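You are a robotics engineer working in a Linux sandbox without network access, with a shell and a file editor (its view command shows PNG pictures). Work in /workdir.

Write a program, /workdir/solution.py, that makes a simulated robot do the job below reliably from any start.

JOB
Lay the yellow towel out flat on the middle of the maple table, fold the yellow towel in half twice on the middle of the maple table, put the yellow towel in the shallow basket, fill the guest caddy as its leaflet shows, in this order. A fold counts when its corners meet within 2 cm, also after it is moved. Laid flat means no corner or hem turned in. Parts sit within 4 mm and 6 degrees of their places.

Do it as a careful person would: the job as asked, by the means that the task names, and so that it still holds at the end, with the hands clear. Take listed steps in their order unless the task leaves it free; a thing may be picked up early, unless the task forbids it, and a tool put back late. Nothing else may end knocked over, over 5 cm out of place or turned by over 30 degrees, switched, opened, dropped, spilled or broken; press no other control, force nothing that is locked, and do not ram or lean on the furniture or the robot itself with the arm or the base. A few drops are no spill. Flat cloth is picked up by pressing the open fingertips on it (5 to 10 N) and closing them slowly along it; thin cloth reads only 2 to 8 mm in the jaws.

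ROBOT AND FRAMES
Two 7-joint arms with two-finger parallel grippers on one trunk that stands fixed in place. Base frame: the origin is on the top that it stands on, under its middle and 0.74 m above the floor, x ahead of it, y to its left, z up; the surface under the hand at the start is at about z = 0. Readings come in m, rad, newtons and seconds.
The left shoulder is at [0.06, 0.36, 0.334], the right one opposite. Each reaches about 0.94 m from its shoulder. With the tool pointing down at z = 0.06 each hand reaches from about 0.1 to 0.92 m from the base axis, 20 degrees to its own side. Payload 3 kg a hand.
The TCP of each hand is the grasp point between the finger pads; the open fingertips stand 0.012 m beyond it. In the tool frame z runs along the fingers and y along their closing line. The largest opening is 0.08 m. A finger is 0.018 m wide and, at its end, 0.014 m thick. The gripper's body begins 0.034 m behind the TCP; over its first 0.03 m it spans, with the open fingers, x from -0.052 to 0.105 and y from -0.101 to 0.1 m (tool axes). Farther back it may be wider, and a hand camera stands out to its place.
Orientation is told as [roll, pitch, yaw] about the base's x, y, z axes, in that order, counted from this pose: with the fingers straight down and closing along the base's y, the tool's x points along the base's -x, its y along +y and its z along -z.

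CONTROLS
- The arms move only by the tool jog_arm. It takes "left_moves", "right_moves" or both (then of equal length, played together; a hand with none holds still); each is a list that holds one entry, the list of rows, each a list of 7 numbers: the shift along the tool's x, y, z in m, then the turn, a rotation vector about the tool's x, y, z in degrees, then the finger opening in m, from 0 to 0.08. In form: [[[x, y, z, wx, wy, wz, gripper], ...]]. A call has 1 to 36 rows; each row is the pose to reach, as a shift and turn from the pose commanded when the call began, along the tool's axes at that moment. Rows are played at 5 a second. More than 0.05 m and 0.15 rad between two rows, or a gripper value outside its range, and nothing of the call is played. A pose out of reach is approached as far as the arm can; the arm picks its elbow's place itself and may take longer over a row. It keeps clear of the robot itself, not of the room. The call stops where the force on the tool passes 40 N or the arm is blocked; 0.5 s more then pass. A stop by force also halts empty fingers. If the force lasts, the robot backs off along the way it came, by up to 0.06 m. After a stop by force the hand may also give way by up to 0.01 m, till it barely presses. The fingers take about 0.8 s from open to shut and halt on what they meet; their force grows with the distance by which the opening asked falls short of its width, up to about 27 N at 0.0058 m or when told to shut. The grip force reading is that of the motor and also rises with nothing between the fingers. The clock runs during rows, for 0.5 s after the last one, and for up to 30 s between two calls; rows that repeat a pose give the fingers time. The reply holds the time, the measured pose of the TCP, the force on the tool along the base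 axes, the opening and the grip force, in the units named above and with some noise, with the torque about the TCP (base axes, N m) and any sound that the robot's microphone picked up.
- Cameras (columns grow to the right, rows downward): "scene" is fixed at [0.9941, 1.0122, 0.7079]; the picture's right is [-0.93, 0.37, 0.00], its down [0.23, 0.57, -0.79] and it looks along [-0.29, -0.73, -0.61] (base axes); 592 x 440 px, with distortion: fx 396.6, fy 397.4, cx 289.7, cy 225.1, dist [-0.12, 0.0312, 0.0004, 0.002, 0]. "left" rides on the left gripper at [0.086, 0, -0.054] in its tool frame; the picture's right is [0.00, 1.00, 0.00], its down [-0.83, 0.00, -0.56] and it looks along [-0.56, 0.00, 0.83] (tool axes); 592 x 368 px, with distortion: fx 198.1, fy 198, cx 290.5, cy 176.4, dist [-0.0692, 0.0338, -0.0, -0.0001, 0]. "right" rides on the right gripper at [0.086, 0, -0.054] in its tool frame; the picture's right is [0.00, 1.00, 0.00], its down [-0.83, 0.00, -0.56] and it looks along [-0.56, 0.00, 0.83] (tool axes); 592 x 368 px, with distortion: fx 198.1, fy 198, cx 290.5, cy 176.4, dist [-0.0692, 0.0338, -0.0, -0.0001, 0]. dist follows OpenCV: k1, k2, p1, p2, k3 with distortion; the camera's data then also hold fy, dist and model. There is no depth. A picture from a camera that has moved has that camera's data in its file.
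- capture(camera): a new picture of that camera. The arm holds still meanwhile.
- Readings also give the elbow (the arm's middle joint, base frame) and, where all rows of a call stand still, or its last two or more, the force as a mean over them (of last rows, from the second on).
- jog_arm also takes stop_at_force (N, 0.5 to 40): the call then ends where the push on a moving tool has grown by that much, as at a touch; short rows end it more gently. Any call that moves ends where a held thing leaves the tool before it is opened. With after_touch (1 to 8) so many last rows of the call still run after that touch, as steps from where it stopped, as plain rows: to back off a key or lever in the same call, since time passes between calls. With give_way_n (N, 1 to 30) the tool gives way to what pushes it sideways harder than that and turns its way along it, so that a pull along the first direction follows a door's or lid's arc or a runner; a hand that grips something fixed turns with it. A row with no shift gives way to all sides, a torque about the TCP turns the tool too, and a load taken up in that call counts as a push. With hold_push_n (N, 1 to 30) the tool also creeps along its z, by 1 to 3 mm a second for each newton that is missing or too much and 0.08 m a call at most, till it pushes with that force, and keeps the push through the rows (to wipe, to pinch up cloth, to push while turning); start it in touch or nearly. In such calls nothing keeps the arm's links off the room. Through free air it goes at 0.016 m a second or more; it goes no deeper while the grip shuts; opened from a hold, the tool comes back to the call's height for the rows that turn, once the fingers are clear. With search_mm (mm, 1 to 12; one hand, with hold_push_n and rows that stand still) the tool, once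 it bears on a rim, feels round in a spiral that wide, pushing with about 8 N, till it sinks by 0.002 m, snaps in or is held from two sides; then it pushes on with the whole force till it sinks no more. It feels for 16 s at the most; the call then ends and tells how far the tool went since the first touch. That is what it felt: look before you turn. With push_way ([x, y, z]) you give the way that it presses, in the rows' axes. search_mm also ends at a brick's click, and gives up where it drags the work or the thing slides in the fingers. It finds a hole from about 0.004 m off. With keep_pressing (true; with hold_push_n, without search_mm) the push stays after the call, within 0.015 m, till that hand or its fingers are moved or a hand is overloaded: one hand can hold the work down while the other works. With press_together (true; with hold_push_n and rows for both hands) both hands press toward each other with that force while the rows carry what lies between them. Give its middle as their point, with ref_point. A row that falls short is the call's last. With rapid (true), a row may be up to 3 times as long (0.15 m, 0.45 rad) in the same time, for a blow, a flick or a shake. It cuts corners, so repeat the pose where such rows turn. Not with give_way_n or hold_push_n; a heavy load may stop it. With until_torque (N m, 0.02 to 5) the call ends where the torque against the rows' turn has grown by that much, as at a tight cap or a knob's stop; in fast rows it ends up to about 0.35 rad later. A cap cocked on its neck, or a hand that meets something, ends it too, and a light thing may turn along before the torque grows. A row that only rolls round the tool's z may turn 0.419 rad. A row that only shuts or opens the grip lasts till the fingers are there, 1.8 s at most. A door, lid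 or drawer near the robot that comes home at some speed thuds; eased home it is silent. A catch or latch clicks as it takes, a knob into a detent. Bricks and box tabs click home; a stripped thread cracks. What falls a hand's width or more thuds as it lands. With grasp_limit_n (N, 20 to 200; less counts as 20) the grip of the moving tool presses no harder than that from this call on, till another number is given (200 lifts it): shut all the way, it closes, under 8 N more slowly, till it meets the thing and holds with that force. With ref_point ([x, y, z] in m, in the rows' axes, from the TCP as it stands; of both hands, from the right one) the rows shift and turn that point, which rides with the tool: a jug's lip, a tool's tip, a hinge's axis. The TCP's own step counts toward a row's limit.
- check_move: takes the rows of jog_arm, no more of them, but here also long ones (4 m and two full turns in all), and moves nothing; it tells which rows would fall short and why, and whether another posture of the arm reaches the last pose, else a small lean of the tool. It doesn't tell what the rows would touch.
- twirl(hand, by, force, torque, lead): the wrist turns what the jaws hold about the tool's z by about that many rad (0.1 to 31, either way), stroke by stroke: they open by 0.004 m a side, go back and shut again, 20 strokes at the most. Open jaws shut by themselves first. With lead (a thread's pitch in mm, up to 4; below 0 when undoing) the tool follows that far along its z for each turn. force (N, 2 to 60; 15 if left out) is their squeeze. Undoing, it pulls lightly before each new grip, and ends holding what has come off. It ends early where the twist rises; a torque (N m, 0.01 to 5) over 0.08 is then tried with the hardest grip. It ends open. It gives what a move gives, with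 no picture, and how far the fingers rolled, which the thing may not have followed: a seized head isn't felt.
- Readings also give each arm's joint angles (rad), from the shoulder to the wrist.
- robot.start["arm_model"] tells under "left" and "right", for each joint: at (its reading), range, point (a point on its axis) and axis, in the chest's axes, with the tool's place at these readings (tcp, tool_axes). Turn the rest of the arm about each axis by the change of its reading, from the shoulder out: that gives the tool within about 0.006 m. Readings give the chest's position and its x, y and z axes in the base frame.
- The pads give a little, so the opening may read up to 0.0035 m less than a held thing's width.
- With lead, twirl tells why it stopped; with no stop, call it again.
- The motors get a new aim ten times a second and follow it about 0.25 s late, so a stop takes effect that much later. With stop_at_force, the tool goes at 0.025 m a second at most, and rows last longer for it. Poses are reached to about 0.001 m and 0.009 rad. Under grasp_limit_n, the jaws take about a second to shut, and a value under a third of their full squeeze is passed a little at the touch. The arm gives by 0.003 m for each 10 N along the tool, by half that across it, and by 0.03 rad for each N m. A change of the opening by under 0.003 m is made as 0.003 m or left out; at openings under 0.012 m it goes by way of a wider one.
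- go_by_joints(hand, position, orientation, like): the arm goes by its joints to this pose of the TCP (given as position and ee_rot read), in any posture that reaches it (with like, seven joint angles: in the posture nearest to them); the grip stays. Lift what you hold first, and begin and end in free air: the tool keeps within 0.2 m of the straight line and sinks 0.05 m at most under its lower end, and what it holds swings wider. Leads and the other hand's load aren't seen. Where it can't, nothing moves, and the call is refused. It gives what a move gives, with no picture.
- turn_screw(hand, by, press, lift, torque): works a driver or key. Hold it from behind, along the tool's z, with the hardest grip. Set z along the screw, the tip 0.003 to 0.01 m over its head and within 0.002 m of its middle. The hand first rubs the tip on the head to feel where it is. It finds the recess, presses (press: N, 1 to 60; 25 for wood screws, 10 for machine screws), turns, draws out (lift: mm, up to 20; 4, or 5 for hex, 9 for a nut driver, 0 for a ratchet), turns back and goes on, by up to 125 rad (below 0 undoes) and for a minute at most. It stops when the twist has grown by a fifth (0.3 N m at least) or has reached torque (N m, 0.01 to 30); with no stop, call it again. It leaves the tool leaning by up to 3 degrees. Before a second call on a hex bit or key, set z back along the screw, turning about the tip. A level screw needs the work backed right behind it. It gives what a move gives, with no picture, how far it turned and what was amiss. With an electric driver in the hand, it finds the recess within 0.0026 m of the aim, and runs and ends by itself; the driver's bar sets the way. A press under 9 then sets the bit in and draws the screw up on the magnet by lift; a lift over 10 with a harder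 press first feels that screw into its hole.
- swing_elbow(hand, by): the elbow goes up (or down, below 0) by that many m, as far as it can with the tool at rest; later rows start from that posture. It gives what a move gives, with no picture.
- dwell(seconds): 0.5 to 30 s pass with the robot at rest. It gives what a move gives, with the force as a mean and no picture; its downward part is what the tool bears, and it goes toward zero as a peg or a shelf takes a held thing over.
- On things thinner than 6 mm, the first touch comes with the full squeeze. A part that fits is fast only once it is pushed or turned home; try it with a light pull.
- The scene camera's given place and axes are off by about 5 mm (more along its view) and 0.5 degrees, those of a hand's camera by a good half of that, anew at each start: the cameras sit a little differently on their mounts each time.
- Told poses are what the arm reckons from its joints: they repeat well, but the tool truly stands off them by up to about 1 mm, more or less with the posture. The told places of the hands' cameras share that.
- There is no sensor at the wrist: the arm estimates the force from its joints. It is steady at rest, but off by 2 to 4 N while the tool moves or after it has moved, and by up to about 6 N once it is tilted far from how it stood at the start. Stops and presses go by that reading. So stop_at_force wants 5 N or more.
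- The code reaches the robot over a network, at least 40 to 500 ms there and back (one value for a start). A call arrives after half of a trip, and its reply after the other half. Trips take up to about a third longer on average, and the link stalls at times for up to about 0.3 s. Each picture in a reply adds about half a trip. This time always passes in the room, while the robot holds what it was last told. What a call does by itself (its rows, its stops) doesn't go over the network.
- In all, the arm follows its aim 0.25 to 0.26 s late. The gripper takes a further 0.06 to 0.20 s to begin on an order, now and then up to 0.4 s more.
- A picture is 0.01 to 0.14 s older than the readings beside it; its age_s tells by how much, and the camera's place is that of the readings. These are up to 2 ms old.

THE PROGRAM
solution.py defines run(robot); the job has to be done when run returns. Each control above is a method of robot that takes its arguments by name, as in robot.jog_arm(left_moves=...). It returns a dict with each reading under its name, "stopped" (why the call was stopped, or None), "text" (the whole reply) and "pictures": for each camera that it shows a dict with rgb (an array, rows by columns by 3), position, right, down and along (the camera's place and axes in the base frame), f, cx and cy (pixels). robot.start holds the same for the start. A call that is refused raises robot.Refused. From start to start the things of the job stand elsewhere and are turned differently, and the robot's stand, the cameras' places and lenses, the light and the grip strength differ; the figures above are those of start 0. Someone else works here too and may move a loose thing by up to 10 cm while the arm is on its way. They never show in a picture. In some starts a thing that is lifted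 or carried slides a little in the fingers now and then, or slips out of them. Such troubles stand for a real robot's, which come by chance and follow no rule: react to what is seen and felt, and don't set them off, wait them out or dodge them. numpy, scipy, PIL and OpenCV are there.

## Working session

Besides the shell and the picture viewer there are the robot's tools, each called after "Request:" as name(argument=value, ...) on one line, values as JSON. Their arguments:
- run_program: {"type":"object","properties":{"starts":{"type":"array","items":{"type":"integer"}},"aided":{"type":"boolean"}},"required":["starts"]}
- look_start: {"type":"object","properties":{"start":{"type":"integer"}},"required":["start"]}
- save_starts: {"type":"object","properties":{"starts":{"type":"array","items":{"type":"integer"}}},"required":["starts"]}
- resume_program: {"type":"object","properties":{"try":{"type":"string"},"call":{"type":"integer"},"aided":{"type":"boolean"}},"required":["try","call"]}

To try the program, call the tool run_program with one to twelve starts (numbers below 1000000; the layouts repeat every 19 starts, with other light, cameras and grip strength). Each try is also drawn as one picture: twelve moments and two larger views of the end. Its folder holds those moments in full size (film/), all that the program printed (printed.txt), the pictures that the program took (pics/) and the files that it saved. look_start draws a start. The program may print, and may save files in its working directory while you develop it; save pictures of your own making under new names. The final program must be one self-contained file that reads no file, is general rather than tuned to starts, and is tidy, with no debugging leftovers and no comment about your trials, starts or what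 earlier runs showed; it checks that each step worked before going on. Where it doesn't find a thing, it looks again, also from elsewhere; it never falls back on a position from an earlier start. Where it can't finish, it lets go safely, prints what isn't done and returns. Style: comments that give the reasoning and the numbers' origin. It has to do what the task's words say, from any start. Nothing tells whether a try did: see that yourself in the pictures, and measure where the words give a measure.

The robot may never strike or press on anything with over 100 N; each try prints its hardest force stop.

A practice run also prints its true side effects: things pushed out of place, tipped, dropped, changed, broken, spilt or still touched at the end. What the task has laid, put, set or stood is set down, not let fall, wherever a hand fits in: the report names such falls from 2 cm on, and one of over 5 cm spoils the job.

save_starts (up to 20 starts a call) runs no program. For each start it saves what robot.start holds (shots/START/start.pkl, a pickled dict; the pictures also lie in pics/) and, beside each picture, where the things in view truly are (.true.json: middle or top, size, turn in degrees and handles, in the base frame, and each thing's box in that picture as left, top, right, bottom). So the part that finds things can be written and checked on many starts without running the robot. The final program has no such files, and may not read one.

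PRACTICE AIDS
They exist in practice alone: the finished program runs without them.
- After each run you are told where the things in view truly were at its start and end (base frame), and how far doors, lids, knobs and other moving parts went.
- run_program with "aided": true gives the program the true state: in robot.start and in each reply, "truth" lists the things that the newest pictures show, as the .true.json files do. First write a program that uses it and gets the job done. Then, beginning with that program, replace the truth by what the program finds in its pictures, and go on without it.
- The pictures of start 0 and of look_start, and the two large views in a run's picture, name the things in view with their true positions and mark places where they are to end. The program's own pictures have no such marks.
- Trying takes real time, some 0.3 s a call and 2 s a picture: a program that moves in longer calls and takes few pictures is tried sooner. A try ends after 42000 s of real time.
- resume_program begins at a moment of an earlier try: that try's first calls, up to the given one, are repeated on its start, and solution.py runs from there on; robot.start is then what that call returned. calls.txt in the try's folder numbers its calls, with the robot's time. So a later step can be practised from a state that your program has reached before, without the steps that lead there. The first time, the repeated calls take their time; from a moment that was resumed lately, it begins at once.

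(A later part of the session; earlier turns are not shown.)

```bash
cd /workdir; for r in runs/058_*; do echo "== $r"; grep -E '^(check|pinch t|down t|END)|GAP' $r/log.txt | sed -E 's/ a0\.[0-9]+ / /' | awk '{k=$0; sub(/^[a-zA-Z]+ t=[0-9\/]+ [^ ]* f[0-9]+/,"",k); if(k!=p || $1=="check") print; p=k}' | cut -c1-170 | grep -v '^trailed' | tail -40; done | head -300
```

```text
== runs/058_start399
check 1 [6.4,12.7] 11.66 [0.596,0.244] 90.12
look t=220/1338 283x213@626,180,89 f8 [[726,318,9],[727,317,3],[724,42,3],[726,44,10]] 0.5 GAP2 [-1,1] [2,2]
check 2 [-1.723,0.305] 7.137 [0.626,0.182] 89.44
check 4 [8.3,-14.3] 26.13 [0.585,0.136] 86.83
check 4 [8.3,-14.8] 26.14 [0.585,0.136] 86.86
check 1 [6.2,12.7] 11.7 [0.598,0.248] 89.78
look t=520/3635 283x212@623,181,89 f6 [[725,318,3],[726,320,9],[726,46,9],[719,43,3]] 0.51 GAP2 [1,2] [7,3]
check 2 [-1.082,0.049] 5.677 [0.623,0.183] 89.25
look t=560/3875 213x143@590,147,91 f8 [[656,247,7],[644,251,3],[654,255,20],[661,245,12]] 0.27 GAP4 18
check 4 [1.1,3.1] 8.346 [0.591,0.149] 90.33
look t=599/3973 213x144@590,147,91 f7 [[656,247,7],[644,251,3],[654,255,20],[661,245,12]] 0.27 GAP4 18
check 4 [-0.107,-0.473] 8.389 [0.591,0.149] 90.3
pinch t=624/4098  [[658,219,6],[647,228,2],[646,229,22],[659,224,12]] 0.22 GAP4 16
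down t=636/4258  [[442,523,16],[430,511,11],[437,510,33],[438,523,22]] 0.23 GAP4 17
look t=644/4320 211x148@505,476,17 f10 [[406,519,16],[395,503,11],[391,511,25],[402,519,22]] 0.27 GAP4 19
check 4 [-1.8,4.4] 11.37 [0.505,0.478] 17.12
END t=984/5462  [[406,519,16],[395,503,11],[391,511,25],[402,519,22]] 0.27 GAP4 19
== runs/058_start400
check 1 [4.2,7.3] 8.912 [0.591,0.293] 89.95
look t=246/1462 280x208@619,270,91 f5 [[722,409,9],[721,407,3],[723,133,3],[723,135,13]] 0.5 GAP2 [1,2] [0,2]
check 2 [0.6,-2.6] 4.98 [0.621,0.271] 90.77
check 4 [-1.77,-1.533] 15.11 [0.583,0.236] 89.48
check 4 [0.078,-0.396] 14.56 [0.583,0.237] 89.5
pinch t=343/2066  [[543,332,3],[655,306,3],[655,308,8],[646,312,12]] 0.21 
down t=354/2220  [[493,367,59],[464,589,11],[464,592,15],[459,584,22]] 0.27 
check 4 [12.7,50.5] 46.98 [0.498,0.499] 95.1
check 4 [9.1,50.4] 46.17 [0.497,0.499] 93.26
look t=586/3893 205x140@599,248,169 f56 [[547,244,3],[532,235,33],[688,245,3],[646,288,3]] 0.21 GAP2 [-15,-9] [0,0]
look t=645/4347 170x138@578,243,53 f30 [[554,257,3],[605,275,53],[631,252,33],[661,271,7]] 0.18 GAP2 [51,18] [-30,-19]
look t=670/4527 163x135@565,191,21 f30 [[621,218,4],[571,160,3],[593,172,64],[578,263,8]] 0.16 GAP2 [-43,45] [22,12]
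look t=720/4945 194x140@542,238,35 f43 [[654,252,5],[594,224,51],[613,271,9],[618,240,3]] 0.2 GAP4 66
look t=1173/8526 190x180@540,392,126 f71 [[526,261,8],[580,298,3],[563,306,15],[547,366,2]] 0.23 GAP2 [-54,-37] [16,-60]
check 1 [-0.1,7.5] 10.37 [0.59,0.294] 90.28
look t=1620/11970 277x207@617,265,88 f5 [[713,123,9],[713,128,3],[722,403,7],[723,400,12]] 0.51 GAP2 [0,-5] [1,-3]
check 2 [-2.1,-1.2] 5.812 [0.619,0.266] 88.17
look t=1663/12372 209x140@584,233,89 f9 [[659,335,16],[658,330,11],[655,328,3],[640,333,3]] 0.27 GAP4 19
check 4 [2.0,2.5] 8.889 [0.586,0.234] 88.6
look t=1700/12508 209x140@585,233,89 f8 [[659,335,16],[658,330,11],[655,328,3],[640,333,3]] 0.27 GAP4 19
check 4 [-0.514,-0.393] 8.25 [0.587,0.234] 88.5
pinch t=1723/12638  [[654,310,15],[657,305,10],[657,298,5],[641,310,2]] 0.22 GAP4 20
down t=1735/12835  [[456,589,27],[462,592,20],[469,589,14],[448,584,11]] 0.22 GAP4 22
look t=1742/12921 210x147@496,520,170 f4 [[408,605,25],[421,605,19],[428,601,14],[412,593,11]] 0.27 GAP4 20
check 4 [0.9,5.9] 4.981 [0.496,0.521] 170.4
END t=1981/13844  [[408,605,25],[421,605,19],[428,601,14],[412,593,11]] 0.27 GAP4 20
== runs/058_start401
check 1 [-10.6,-2.6] 12.32 [0.584,0.297] 89.47
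look t=457/3434 279x200@622,280,89 f20 [[706,426,3],[726,404,3],[715,134,4],[722,152,10]] 0.53 GAP2 [0,0] [7,18]
check 2 [9.7,-3.8] 20.49 [0.62,0.28] 88.63
look t=466/3464 279x200@622,281,89 f20 [[706,426,3],[726,404,3],[715,134,4],[722,152,10]] 0.53 GAP2 [0,0] [7,18]
check 2 [9.5,-4.3] 19.99 [0.619,0.28] 88.69
look t=474/3495 279x201@622,281,88 f21 [[706,426,3],[726,404,3],[715,134,4],[722,152,10]] 0.53 GAP2 [0,0] [7,18]
check 2 [9.8,-3.7] 20.38 [0.62,0.28] 88.53
look t=485/3527 282x203@622,281,89 f20 [[706,426,3],[726,404,3],[715,134,4],[722,152,10]] 0.53 GAP2 [0,0] [7,18]
check 1 [-11.7,-1.8] 13.84 [0.578,0.297] 89.74
look t=980/7366 272x203@621,272,89 f5 [[719,136,12],[721,138,3],[719,410,3],[722,411,10]] 0.51 GAP2 [-2,-2] [3,1]
check 2 [2.0,-0.3] 4.619 [0.618,0.272] 89.26
look t=1028/7732 203x140@605,239,87 f23 [[662,343,5],[690,318,3],[684,299,3],[602,328,3]] 0.27 GAP4 89
check 4 [1.6,5.9] 23.34 [0.602,0.238] 86.36
look t=1036/7755 203x140@604,239,87 f23 [[662,343,5],[690,318,3],[684,299,3],[602,328,3]] 0.27 GAP4 89
check 4 [1.3,5.9] 22.68 [0.602,0.238] 86.04
look t=1047/7782 218x148@607,235,87 f25 [[662,343,5],[690,318,3],[684,299,3],[602,328,3]] 0.27 GAP4 89
look t=1194/8745 194x164@623,279,169 f52 [[612,186,4],[651,256,7],[589,204,3],[604,250,29]] 0.26 GAP4 81
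look t=1224/8904 167x149@591,250,159 f34 [[685,249,8],[641,271,29],[686,198,3],[624,205,3]] 0.22 GAP4 86
look t=1457/10636 184x124@504,211,33 f50 [[604,207,4],[445,202,14],[390,215,23],[568,161,10]] 0.18 GAP2 [-36,-46] [-55,13]
look t=1481/10965 148x143@530,241,65 f31 [[585,199,3],[434,218,8],[463,183,3],[550,169,30]] 0.19 GAP2 [-35,-30] [-29,35]
check 1 [-10.3,0.2] 10.37 [0.583,0.299] 90.47
look t=2140/16789 274x201@622,270,88 f11 [[704,126,12],[722,137,3],[723,412,3],[726,403,8]] 0.51 GAP2 [-18,-11] [3,-9]
check 2 [1.4,-3.1] 10.82 [0.619,0.27] 88.5
look t=2175/17031 192x133@579,240,88 f10 [[642,338,18],[648,343,3],[635,321,3],[560,337,3]] 0.26 GAP4 88
check 4 [-8.7,-3.1] 8.965 [0.577,0.24] 87.92
look t=2211/17152 191x133@579,240,88 f10 [[642,338,18],[648,343,3],[635,321,3],[560,337,3]] 0.26 GAP4 88
check 4 [-0.567,-0.13] 9.167 [0.578,0.24] 87.88
pinch t=2234/17371  [[636,305,19],[648,315,3],[635,293,2],[569,331,3]] 0.22 GAP4 81
down t=2245/17641  [[438,661,20],[427,669,11],[450,662,12],[568,489,19]] 0.28 
check 4 [21.7,49.7] 54.02 [0.505,0.592] 115.8
check 4 [21.7,49.9] 54.24 [0.505,0.593] 116
END t=2277/17889  [[377,653,24],[371,654,11],[396,658,11],[555,486,17]] 0.33 
== runs/058_start402
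check 1 [-6.0,4.6] 15.46 [0.589,0.227] 87.91
look t=247/1454 278x208@622,178,90 f6 [[723,322,8],[725,318,3],[722,42,3],[723,45,9]] 0.51 GAP2 [-2,4] [1,3]
check 2 [2.5,2.1] 5.807 [0.623,0.184] 89.82
look t=287/1800 206x141@589,144,91 f6 [[638,256,3],[657,251,3],[659,251,8],[659,253,17]] 0.27 GAP4 22
check 4 [-1.1,2.1] 5.909 [0.59,0.15] 90.7
look t=329/1933 206x141@589,144,91 f6 [[638,256,3],[657,251,3],[659,251,8],[659,253,17]] 0.27 GAP4 22
check 4 [0.134,0.145] 5.749 [0.59,0.15] 90.9
pinch t=356/2095  [[643,220,2],[661,215,3],[662,217,8],[658,227,15]] 0.21 GAP4 19
down t=369/2301  [[464,576,10],[469,588,11],[475,593,16],[460,587,27]] 0.21 GAP4 20
look t=378/2386 207x145@513,522,6 f11 [[405,572,11],[407,585,13],[404,587,18],[402,586,28]] 0.27 GAP4 15
check 4 [1.0,2.9] 10.4 [0.511,0.528] 5.859
END t=625/3368  [[405,572,11],[407,585,13],[404,587,18],[402,586,28]] 0.27 GAP4 15
== runs/058_start403
look t=644/4769 218x157@577,175,81 f37 [[660,206,3],[637,217,3],[655,169,3],[595,185,23]] 0.29 GAP4 68
check 1 [-1.0,10.4] 13.11 [0.597,0.255] 89.98
look t=1031/7735 280x209@624,218,89 f5 [[719,78,8],[717,82,3],[726,356,3],[729,354,8]] 0.5 GAP2 [2,-4] [3,-2]
check 2 [-2.2,0.7] 5.122 [0.624,0.219] 88.6
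look t=1079/8080 211x142@593,183,91 f8 [[661,288,16],[664,281,12],[657,281,7],[645,287,3]] 0.28 GAP4 20
check 4 [1.8,2.6] 7.494 [0.593,0.184] 90.36
look t=1117/8194 211x142@593,183,90 f7 [[661,288,16],[664,281,12],[657,281,7],[645,287,3]] 0.28 GAP4 20
check 4 [-0.191,-0.256] 6.617 [0.594,0.184] 90.09
pinch t=1140/8304  [[647,265,22],[665,254,13],[659,252,6],[648,263,2]] 0.22 GAP4 21
down t=1152/8461  [[476,639,33],[497,649,21],[494,643,12],[472,643,15]] 0.23 GAP4 26
look t=1159/8512 210x147@516,570,163 f7 [[441,665,27],[457,665,20],[464,655,13],[439,655,15]] 0.27 GAP4 25
check 4 [-0.4,4.1] 8.934 [0.515,0.571] 162.9
END t=1435/9280  [[441,665,27],[457,665,20],[464,655,13],[439,655,15]] 0.27 GAP4 25
== runs/058_start404
look t=438/3065 399x112@580,378,89 f39 [[591,534,3],[548,173,3],[562,208,20],[574,561,3]] 0.39 GAP2 [0,0] [14,35]
check 1 [-4.1,-1.6] 11.87 [0.566,0.311] 84.4
look t=931/6311 272x204@624,271,90 f11 [[720,137,3],[722,135,8],[722,409,9],[721,411,3]] 0.5 GAP2 [2,-2] [1,-2]
check 2 [2.3,-3.2] 8.678 [0.622,0.274] 89.62
look t=975/6678 206x138@590,238,90 f8 [[656,339,9],[657,344,13],[637,344,3],[655,339,3]] 0.27 GAP4 20
check 4 [2.2,2.1] 7.211 [0.588,0.241] 90.31
look t=1023/6845 205x137@590,239,90 f8 [[656,339,9],[657,344,13],[637,344,3],[655,339,3]] 0.27 GAP4 20
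check 4 [-0.625,-0.244] 7.064 [0.589,0.241] 90.15
pinch t=1052/6998  [[658,314,8],[656,320,12],[638,319,2],[656,316,3]] 0.21 GAP4 21
down t=1068/7250  [[443,643,16],[430,639,23],[426,634,11],[435,640,11]] 0.22 GAP4 19
look t=1077/7338 206x142@490,578,1 f8 [[402,647,18],[387,646,23],[389,636,12],[399,645,13]] 0.27 GAP4 17
check 4 [0.6,3.9] 7.497 [0.487,0.579] 0.7265
END t=1473/8565  [[402,647,18],[387,646,23],[389,636,12],[399,645,13]] 0.27 GAP4 17
== runs/058_start405
check 1 [0.5,7.5] 8.974 [0.589,0.095] 90.45
look t=237/1397 279x208@625,78,90 f5 [[725,217,8],[725,213,3],[724,-62,3],[726,-60,11]] 0.51 GAP2 [0,4] [2,2]
check 2 [-0.186,-0.732] 5.026 [0.623,0.077] 90.41
look t=278/1766 208x143@589,47,91 f8 [[647,148,3],[660,142,6],[660,144,12],[652,153,21]] 0.27 GAP4 14
check 4 [-0.4,4.2] 8.323 [0.587,0.046] 90.95
look t=323/1910 208x143@589,47,91 f9 [[647,148,3],[660,142,6],[660,144,12],[652,153,21]] 0.27 GAP4 14
check 4 [-0.045,-0.452] 8.819 [0.587,0.046] 91.05
pinch t=350/2059  [[648,126,3],[660,117,6],[659,121,11],[648,125,11]] 0.22 GAP4 15
down t=363/2282  [[447,425,14],[470,441,12],[469,440,20],[460,426,23]] 0.23 GAP4 28
look t=373/2375 205x146@527,391,22 f10 [[414,418,12],[431,435,15],[422,431,22],[411,416,24]] 0.27 GAP4 28
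check 4 [-2.8,3.2] 10.92 [0.525,0.39] 21.59
END t=616/3358  [[414,418,12],[431,435,15],[422,431,22],[411,416,24]] 0.27 GAP4 28
== runs/058_start406
check 1 [3.4,8.8] 10.92 [0.592,0.276] 90.29
look t=398/2730 281x209@623,210,90 f5 [[724,351,9],[724,347,3],[721,71,3],[724,75,11]] 0.5 GAP2 [0,4] [3,4]
check 2 [0.777,-1.521] 5.599 [0.622,0.213] 89.9
look t=444/3121 216x199@616,162,88 f71 [[647,275,3],[753,128,0],[754,137,12],[652,277,10]] 0.37 GAP2 [5,2] [1,9]
check 4 [7.8,57.3] 68.97 [0.616,0.165] 87.91
look t=454/3158 216x198@615,162,88 f69 [[647,275,3],[753,128,0],[754,137,12],[652,277,10]] 0.37 GAP2 [5,2] [1,9]
check 4 [7.2,57.8] 68.29 [0.615,0.166] 88.34
look t=467/3202 242x180@608,147,137 f55 [[647,275,3],[753,128,0],[754,137,12],[652,277,10]] 0.37 GAP2 [5,2] [1,9]
look t=744/5209 195x124@542,208,41 f30 [[619,187,3],[556,172,21],[534,120,3],[638,177,3]] 0.2 GAP2 [0,0] [22,52]
look t=809/5721 189x124@616,160,19 f25 [[651,119,13],[605,166,3],[588,141,3],[578,124,17]] 0.19 GAP4 73
look t=840/6028 191x131@585,194,168 f26 [[556,159,19],[627,173,3],[603,145,3],[601,156,19]] 0.22 GAP4 72
look t=1192/8648 314x159@558,344,86 f43 [[539,456,3],[599,242,3],[593,283,14],[551,472,43]] 0.4 GAP2 [12,16] [-6,41]
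look t=1319/9348 170x147@588,162,165 f36 [[587,223,54],[533,187,19],[590,199,3],[615,235,36]] 0.18 GAP2 [-28,-12] [-57,-12]
look t=1356/9651 335x162@532,311,88 f72 [[573,463,4],[599,148,13],[555,159,3],[560,447,3]] 0.39 GAP2 [13,16] [44,-11]
look t=1516/10937 193x152@603,182,166 f67 [[647,149,2],[589,221,3],[593,230,25],[631,141,3]] 0.21 GAP2 [-16,-8] [4,9]
look t=1614/11836 174x141@606,199,48 f25 [[668,190,3],[624,137,3],[585,183,34],[681,195,45]] 0.2 GAP2 [13,5] [-39,46]
check 1 [2.2,10.0] 11.42 [0.592,0.274] 89.94
look t=1989/15192 281x208@619,206,89 f9 [[721,346,3],[724,345,11],[719,70,8],[709,67,3]] 0.5 GAP2 [3,-1] [10,3]
check 2 [-0.859,-1.559] 7.776 [0.619,0.21] 89.25
look t=2028/15521 211x142@589,175,89 f9 [[655,275,8],[649,273,3],[661,280,18],[663,272,13]] 0.27 GAP4 14
check 4 [3.3,1.9] 8.376 [0.589,0.178] 88.45
look t=2070/15657 211x142@589,175,89 f9 [[655,275,8],[649,273,3],[661,280,18],[663,272,13]] 0.27 GAP4 14
check 4 [0.139,0.002] 8.691 [0.589,0.178] 88.42
pinch t=2094/15794  [[656,248,6],[651,246,2],[657,257,18],[664,246,13]] 0.22 GAP4 13
down t=2106/15978  [[423,498,16],[426,494,11],[420,499,28],[426,502,25]] 0.22 GAP4 8
look t=2114/16062 212x147@466,428,175 f8 [[384,504,16],[390,497,11],[371,506,25],[386,510,21]] 0.27 GAP4 21
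check 4 [0.3,4.6] 8.551 [0.464,0.431] 175.2
END t=2427/17246  [[384,504,16],[390,497,11],[371,506,25],[386,510,21]] 0.27 GAP4 21
== runs/058_start408
check 1 [3.6,9.5] 9.613 [0.593,0.322] 90.62
look t=624/4031 281x211@629,276,89 f8 [[724,138,3],[726,140,9],[725,414,14],[727,415,5]] 0.51 GAP2 [2,2] [-2,-1]
check 2 [-0.533,-0.379] 7.039 [0.627,0.278] 89.5
look t=666/4331 208x142@592,243,90 f7 [[661,344,9],[660,345,15],[641,348,3],[661,344,3]] 0.28 GAP4 20
check 4 [-2.2,2.1] 7.069 [0.591,0.244] 90.1
look t=708/4450 207x141@592,242,90 f7 [[661,344,9],[660,345,15],[641,348,3],[661,344,3]] 0.28 GAP4 20
check 4 [-0.112,-0.693] 7.203 [0.592,0.244] 90.33
pinch t=733/4556  [[664,313,8],[660,320,14],[643,314,2],[663,311,3]] 0.21 GAP4 21
down t=746/4750  [[478,635,18],[476,633,27],[478,616,10],[483,633,11]] 0.21 GAP4 19
look t=754/4823 188x146@528,564,174 f17 [[451,642,13],[449,640,21],[473,617,11],[464,638,11]] 0.24 GAP4 33
check 4 [-20.4,4.0] 19.63 [0.526,0.565] 174.2
look t=766/4855 188x146@528,564,174 f17 [[451,642,13],[449,640,21],[473,617,11],[464,638,11]] 0.24 GAP4 33
check 4 [-21.1,4.1] 19.77 [0.526,0.565] 174
look t=784/4903 193x150@528,563,173 f16 [[451,642,13],[449,640,21],[473,617,11],[464,638,11]] 0.24 GAP4 33
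look t=850/5359 166x107@545,243,87 f15 [[555,319,3],[531,320,3],[596,286,3],[593,309,3]] 0.14 GAP4 73
look t=890/5778 178x139@579,206,30 f42 [[612,157,9],[612,151,14],[625,226,3],[606,190,2]] 0.18 GAP4 76
look t=928/6106 249x148@557,396,94 f49 [[501,272,31],[606,351,15],[640,356,12],[503,249,12]] 0.26 GAP2 [-2,23] [-34,-5]
check 1 [3.0,9.5] 9.364 [0.593,0.319] 89.44
look t=1118/7664 281x210@627,278,90 f6 [[725,141,3],[726,143,9],[724,419,11],[725,416,5]] 0.51 GAP2 [1,2] [-1,3]
check 2 [-0.116,-0.433] 5.954 [0.625,0.28] 90.43
look t=1160/7941 210x142@593,242,90 f8 [[661,342,9],[660,345,15],[642,346,3],[660,341,3]] 0.28 GAP4 19
check 4 [0.937,1.976] 8.202 [0.592,0.244] 89.85
look t=1204/8057 210x141@593,242,90 f8 [[661,342,9],[660,345,15],[642,346,3],[660,341,3]] 0.28 GAP4 19
check 4 [-0.26,-0.811] 8.119 [0.592,0.244] 89.74
pinch t=1229/8170  [[662,317,8],[659,322,12],[643,325,2],[660,316,3]] 0.22 GAP4 21
down t=1241/8357  [[479,634,17],[475,631,25],[464,622,11],[478,632,11]] 0.22 GAP4 19
look t=1250/8439 209x147@526,569,2 f10 [[435,640,17],[427,638,22],[424,626,11],[437,638,11]] 0.26 GAP4 18
check 4 [-1.7,4.9] 10.32 [0.523,0.57] 1.78
END t=1583/9344  [[435,640,17],[427,638,22],[424,626,11],[437,638,11]] 0.26 GAP4 18
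== runs/058_start412
check 1 [5.9,12.7] 11.41 [0.597,0.214] 89.99
look t=260/1478 284x213@633,188,89 f8 [[730,324,9],[731,324,3],[727,48,3],[730,49,12]] 0.51 GAP2 [-1,0] [3,1]
check 2 [-0.571,1.297] 7.807 [0.629,0.188] 89.25
look t=302/1823 212x143@599,153,90 f9 [[647,256,3],[665,251,3],[666,252,9],[666,257,19]] 0.26 GAP4 19
check 4 [-0.902,1.66] 7.957 [0.596,0.153] 89.96
look t=348/1965 212x143@599,153,90 f8 [[647,256,3],[665,251,3],[666,252,9],[666,257,19]] 0.26 GAP4 19
check 4 [-0.283,-0.083] 7.725 [0.596,0.153] 89.98
pinch t=375/2126  [[647,237,2],[664,229,3],[665,230,8],[662,235,16]] 0.22 GAP4 19
down t=387/2316  [[490,474,11],[504,484,11],[506,487,18],[502,485,28]] 0.22 GAP4 21
look t=396/2405 210x148@550,426,1 f8 [[443,478,13],[456,491,12],[457,494,17],[445,494,27]] 0.27 GAP4 21
check 4 [-1.9,3.9] 7.763 [0.546,0.424] 1.231
END t=707/3593  [[443,478,13],[456,491,12],[457,494,17],[445,494,27]] 0.27 GAP4 21
== runs/058_start414
check 1 [0.8,6.1] 8.496 [0.588,-0.093] 89.67
look t=210/1319 277x208@624,-116,90 f8 [[722,-255,4],[724,-254,10],[721,20,10],[723,18,3]] 0.5 GAP2 [2,1] [-2,2]
check 2 [0.15,-0.389] 7.83 [0.622,-0.117] 90.08
look t=249/1610 210x143@592,-150,89 f10 [[656,-249,7],[646,-252,3],[659,-257,21],[660,-252,12]] 0.27 GAP4 14
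check 4 [2.1,4.0] 9.557 [0.591,-0.151] 89.26
look t=282/1734 209x142@592,-149,89 f10 [[656,-249,7],[646,-252,3],[659,-257,21],[660,-252,12]] 0.27 GAP4 14
check 4 [-0.413,-0.362] 9.422 [0.59,-0.15] 89.35
pinch t=304/1857  [[657,-215,5],[646,-221,2],[657,-231,11],[660,-224,7]] 0.21 GAP4 16
down t=316/2048  [[454,105,11],[448,113,10],[439,108,24],[445,103,17]] 0.2 GAP4 15
look t=324/2132 205x143@486,165,174 f5 [[393,101,14],[391,110,11],[380,105,28],[383,101,21]] 0.27 GAP4 14
check 4 [-5.0,0.2] 6.167 [0.484,0.164] 173.8
END t=432/2485  [[393,101,14],[391,110,11],[380,105,28],[383,101,21]] 0.27 GAP4 14
== runs/058_start415
check 1 [3.9,9.4] 9.534 [0.591,0.298] 90.13
look t=216/1384 281x210@614,277,90 f6 [[721,415,12],[720,414,6],[716,138,3],[719,140,9]] 0.5 GAP2 [1,1] [3,2]
check 2 [-0.132,-0.544] 5.351 [0.617,0.278] 89.61
look t=250/1685 210x141@580,243,90 f7 [[636,348,3],[653,343,3],[654,343,9],[655,345,16]] 0.27 GAP4 19
check 4 [-0.628,1.483] 6.987 [0.584,0.244] 89.86
look t=298/1852 210x142@580,243,90 f7 [[636,348,3],[653,343,3],[654,343,9],[655,345,16]] 0.27 GAP4 19
check 4 [-0.148,-0.068] 6.813 [0.583,0.244] 89.61
pinch t=319/1982  [[639,312,2],[655,308,3],[657,308,8],[655,317,15]] 0.21 GAP4 18
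down t=329/2178  [[495,623,10],[499,631,16],[511,632,19],[501,636,28]] 0.21 GAP4 18
look t=336/2255 209x145@503,556,150 f7 [[444,654,11],[444,665,16],[452,667,19],[451,668,25]] 0.27 GAP4 16
check 4 [0.3,3.0] 6.49 [0.504,0.559] 150.5
END t=577/3272  [[444,654,11],[444,665,16],[452,667,19],[451,668,25]] 0.27 GAP4 16
```

```bash
cd /workdir; ls; wc -l src/*; cat src/1_core.py
```

```text
build.py
dev
pics
runs
shots
solution.py
src
start0
v
  283 src/1_core.py
  406 src/2_vision.py
   57 src/3_common.py
  157 src/4_room.py
  415 src/5_towel.py
  210 src/6_caddy.py
   37 src/7_job.py
 1565 total
"""Lay the towel flat, fold it twice, put it in the basket, fill the guest caddy.

Lengths are in m and angles in degrees, in the base frame: x points to the table's front
edge, y to the robot's left.  Sizes of things are known; every place comes from pictures.
"""
from collections import namedtuple
from itertools import product

import cv2
import numpy as np
from scipy import ndimage, optimize
from scipy.spatial.transform import Rotation

HANDS = LEFT, RIGHT = "left", "right"
UP = np.array([0.0, 0.0, 1.0])
TOOL_DOWN = np.diag([-1.0, 1.0, -1.0])  # the tool's axes at roll = pitch = yaw = 0
LENS = np.array([0.086, 0.0, -0.054])  # the hand camera in the tool frame
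WIDE = 0.08  # the largest opening


class Trouble(Exception):
    """A step did not work; the caller looks again and retries."""


# A picture that makes no sense may also end in an empty choice or a fit that fails.
MISHAPS = Trouble, ValueError, IndexError, cv2.error


# ------------------------------------------------------------------------------ geometry

def unit(v):
    return np.asarray(v, float) / max(np.linalg.norm(v), 1e-9)


def way(angle):
    """The level unit vector with this bearing."""
    return np.array([np.cos(np.radians(angle)), np.sin(np.radians(angle))])


def bearing(v):
    return np.degrees(np.arctan2(v[1], v[0]))


def nearest(angle, to, period=360):
    """The equivalent of an angle that lies closest to another."""
    return (angle - to + period / 2) % period - period / 2 + to


def spin(angle):
    """Rotation in the plane; points given as rows go into a thing's frame by p @ spin."""
    return np.column_stack([way(angle), way(angle + 90)])


def about(axis, angle):
    return Rotation.from_euler(axis, angle, degrees=True).as_matrix()


def pointing(yaw, tilt=0.0, roll=0.0):
    """Tool axes: fingers down, swung by tilt towards the camera's side and by roll along
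    the closing line, then turned about the vertical.  At yaw 0 the camera is on the
    robot's side."""
    return about("z", yaw) @ about("x", roll) @ about("y", tilt) @ TOOL_DOWN


def at(xy, z):
    """Points of the plane, raised to a height."""
    xy = np.asarray(xy, float)[..., :2]
    return np.concatenate([xy, np.full(xy.shape[:-1] + (1,), float(z))], axis=-1)


def circle(count):
    return way(np.arange(count) * 360 / count).T


def beyond_box(points, half):
    """Signed distance of points from a box of these half sizes round the origin."""
    over = np.abs(points) - half
    return np.linalg.norm(np.maximum(over, 0), axis=-1) + np.minimum(over.max(axis=-1), 0)


class Box(namedtuple("Box", "middle angle half")):
    """A rectangle on the table; angle is the bearing of its first axis."""

    def place(self, local):
        return self.middle + np.asarray(local) @ spin(self.angle).T

    def corners(self):
        return self.place(np.array([[1, 1], [-1, 1], [-1, -1], [1, -1]]) * self.half)

    def outline(self):
        corners = self.corners()
        return np.linspace(corners, np.roll(corners, 1, axis=0), 16).reshape(-1, 2)

    def gap(self, points):
        return beyond_box((points - self.middle) @ spin(self.angle), self.half)


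# ------------------------------------------------------------------------------ the robot

Pose = namedtuple("Pose", "point axes grip", defaults=(None, None))  # None keeps the last


class Arm:
    """One arm's kinematics, from the model that the robot tells."""

    def __init__(self, model, chest):
        self.rest = np.array(model["at"])
        self.low, self.high = np.array(model["range"]).T
        self.points = np.array(model["point"]) + chest
        self.axes = np.array([unit(a) for a in model["axis"]])
        self.tcp = np.array(model["tcp"]) + chest
        self.tool = np.array(model["tool_axes"]).T
        self.shoulder = self.points[0]

    def forward(self, joints):
        turn, shift, points, axes = np.eye(3), np.zeros(3), [], []
        steps = Rotation.from_rotvec(self.axes * (joints - self.rest)[:, None]).as_matrix()
        for step, point, axis in zip(steps, self.points, self.axes):
            points.append(turn @ point + shift)
            axes.append(turn @ axis)
            shift = shift + turn @ (point - step @ point)
            turn = turn @ step
        return turn @ self.tcp + shift, turn @ self.tool, np.array(points), np.array(axes)

    def posture(self, point, axes):
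        """Joints for a pose with the elbow on top (third joint at 0), or None."""
        aim = bearing(point - self.shoulder)
        twist = (bearing(axes[:, 1]) - 90 - aim) * np.sign(self.axes[6, 2])
        twist = np.radians(nearest(twist, np.degrees(self.low[6] + self.high[6]) / 2))
        joints = np.array([np.radians(aim) * np.sign(self.axes[0, 2]), 0.3, 0, 1.9, 0, 1, twist])
        free = [0, 1, 3, 4, 5, 6]
        for _ in range(40):
            joints = np.clip(joints, self.low + 0.05, self.high - 0.05)
            tcp, tool, points, spindles = self.forward(joints)
            miss = np.r_[point - tcp, 0.3 * Rotation.from_matrix(axes @ tool.T).as_rotvec()]
            if np.linalg.norm(miss) < 5e-4:
                return joints
            rates = np.r_[np.cross(spindles, tcp - points).T, 0.3 * spindles.T][:, free]
            step = np.linalg.solve(rates.T @ rates + 1e-4 * np.eye(6), rates.T @ miss)
            joints[free] += np.clip(step, -0.4, 0.4)
        return None

    def stretch(self, point, axes):
        """Distance from shoulder to wrist; the straight arm has 0.719.  The wrist lies
        0.207 behind the TCP and 0.088 off the tool's axis."""
        back = point - 0.207 * axes[:, 2] - self.shoulder
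        along = back @ axes[:, 2]
        return np.hypot(along, np.linalg.norm(back - along * axes[:, 2]) - 0.088)

    def leaned(self, point, axes):
        """The axes, with the fingers swung away from the shoulder if the reach needs it."""
        hinge = unit(np.cross(point - self.shoulder, UP))
        for angle in np.radians(np.arange(0, 46, 2)):
            swung = Rotation.from_rotvec(hinge * angle).as_matrix() @ axes
            if self.stretch(point, swung) < 0.69:
                break
        return swung


class Robot:
    """The controls, spoken to in poses of the base frame."""

    def __init__(self, link):
        self.link, self.now = link, link.start
        chest = np.array(self.now["chest position"])
        self.arm = {h: Arm(self.now["arm_model"][h], chest) for h in HANDS}
        self.grip = {h: self.width(h) if self.width(h) > 0.015 else 0.0 for h in HANDS}
        self.mount = {h: np.zeros(6) for h in HANDS}  # each camera's error on its mount

    def point(self, hand):
        return np.array(self.now[hand + "_position"])

    def axes(self, hand):
        return Rotation.from_euler("xyz", self.now[hand + "_ee_rot"]).as_matrix() @ TOOL_DOWN

    def yaw(self, hand):
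        return nearest(bearing(self.axes(hand)[:, 1]) - 90, self.mid_yaw(hand, self.point(hand)))

    def width(self, hand):
        return self.now[hand + "_grip_width"]

    def reach(self, hand, point, yaw, grip=None, roll=0.0):
        """A pose that points down as steeply as the reach allows."""
        point = np.array(point, float)
        return Pose(point, self.arm[hand].leaned(point, pointing(yaw, 0, roll)), grip)

    def look(self, hand):
        reply = self.link.capture(camera=hand)
        return Picture(reply["pictures"][hand], self.mount[hand])

    def call(self, control, **arguments):
        try:
            self.now = getattr(self.link, control)(**arguments)
        except self.link.Refused as refusal:
            raise Trouble(f"{control} was refused: {refusal}") from None
        return self.now["stopped"]

    def play(self, paths, **options):
        """Plays poses row by row and returns why the call stopped, if it did.  A call
        without options is meant to arrive, so there a stop is trouble."""
        for first in range(0, len(next(iter(paths.values()))), 36):
            part = {h: path[first:first + 36] for h, path in paths.items()}
            rows = {}
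            for hand, poses in part.items():
                origin, back = self.point(hand), self.axes(hand).T
                rows[hand + "_moves"] = [[np.r_[
                    back @ (p.point - origin),
                    Rotation.from_matrix(back @ p.axes).as_rotvec(degrees=True),
                    np.clip(p.grip, 0, WIDE)].tolist() for p in poses]]
                self.grip[hand] = poses[-1].grip
            stopped = self.call("jog_arm", **rows, **options)
            short = max(np.linalg.norm(self.point(h) - p[-1].point) for h, p in part.items())
            if not options and (stopped or short > 0.015):
                note('SHORT',stopped,*[np.r_[self.point(h),p[-1].point] for h,p in part.items()],*[np.array(self.now[h+'_joint angles']) for h in part])  #DBG
                raise Trouble(stopped or f"a hand fell {short * 1000:.0f} mm short")
            if stopped:
                return stopped
        return None

    def move(self, ways, step=0.045, rest=0, **options):
        """Takes the hands through their waypoints together, by at most step and 0.14 rad
        a row (0.4 rad when only rolling), and then stands still for rest rows."""
        paths = {h: [Pose(self.point(h), self.axes(h), self.grip[h])] for h in ways}
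        for goals in zip(*ways.values()):
            legs, count = {}, 1
            for hand, goal in zip(ways, goals):
                old = paths[hand][-1]
                new = Pose(*(o if g is None else np.asarray(g, float) for o, g in zip(old, goal)))
                turn = Rotation.from_matrix(old.axes.T @ new.axes).as_rotvec()
                shift = np.linalg.norm(new.point - old.point)
                rolls = shift < 1e-6 and np.linalg.norm(turn[:2]) < 1e-6
                count = max(count, shift / step, np.linalg.norm(turn) / (0.4 if rolls else 0.14))
                legs[hand] = old, new, turn
            for t in np.linspace(0, 1, int(np.ceil(count)) + 1)[1:]:
                for hand, (old, new, turn) in legs.items():
                    paths[hand].append(Pose(old.point + t * (new.point - old.point),
                                            old.axes @ Rotation.from_rotvec(t * turn).as_matrix(),
                                            old.grip + t * (new.grip - old.grip)))
        return self.play({h: p[1:] + p[-1:] * rest for h, p in paths.items()}, **options)

    def go(self, hand, *poses, **options):
        return self.move({hand: poses}, **options)

    def posture(self, hand, pose):
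        joints = self.arm[hand].posture(pose.point, pose.axes)
        if joints is None:
            raise Trouble(f"the {hand} hand cannot reach {np.round(pose.point, 2)}")
        return joints

    def by_joints(self, hand, pose):
        """Goes to a pose in the posture with the elbow on top."""
        angles = Rotation.from_matrix(pose.axes @ TOOL_DOWN).as_euler("xyz")
        stopped = self.call("go_by_joints", hand=hand, position=pose.point.tolist(),
                            orientation=angles.tolist(), like=self.posture(hand, pose).tolist())
        if stopped:
            raise Trouble(stopped)

    def travel(self, goals):
        """A move through free air.  Rows turn the short way round, so a long turn of the
        wrist starts with a plain roll.  They also let the elbow wander, so an arm whose
        elbow has sunk goes by its joints."""
        for hand, goal in goals.items():
            joints = self.now[hand + "_joint angles"]
            roll = np.degrees(self.posture(hand, goal)[6] - joints[6]) * (1 if hand == RIGHT else -1)
            if abs(joints[2]) > 0.7 and self.point(hand)[2] > 0.2 and goal.point[2] > 0.2:
                self.by_joints(hand, goal)
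            elif abs(roll) > 75:
                self.go(hand, *(Pose(None, self.axes(hand) @ about("z", roll * k)) for k in (0.4, 0.8)))
        self.move({hand: [goal] for hand, goal in goals.items()})

    def mid_yaw(self, hand, xy):
        """The middle of the wrist's range of 328 degrees: 45 inwards of the arm's bearing."""
        return bearing(xy[:2] - self.arm[hand].shoulder[:2]) + (45 if hand == RIGHT else -45)

    def yaws(self, hand, xy):
        return 10 * (round(self.mid_yaw(hand, xy) / 10) + np.arange(-14, 15))


def overhead(xy, height, yaw=0.0, tilt=15.0, grip=WIDE):
    """The pose that puts a hand's camera at this place."""
    axes = pointing(yaw, tilt)
    return Pose(at(xy, height) - axes @ LENS, axes, grip)
```

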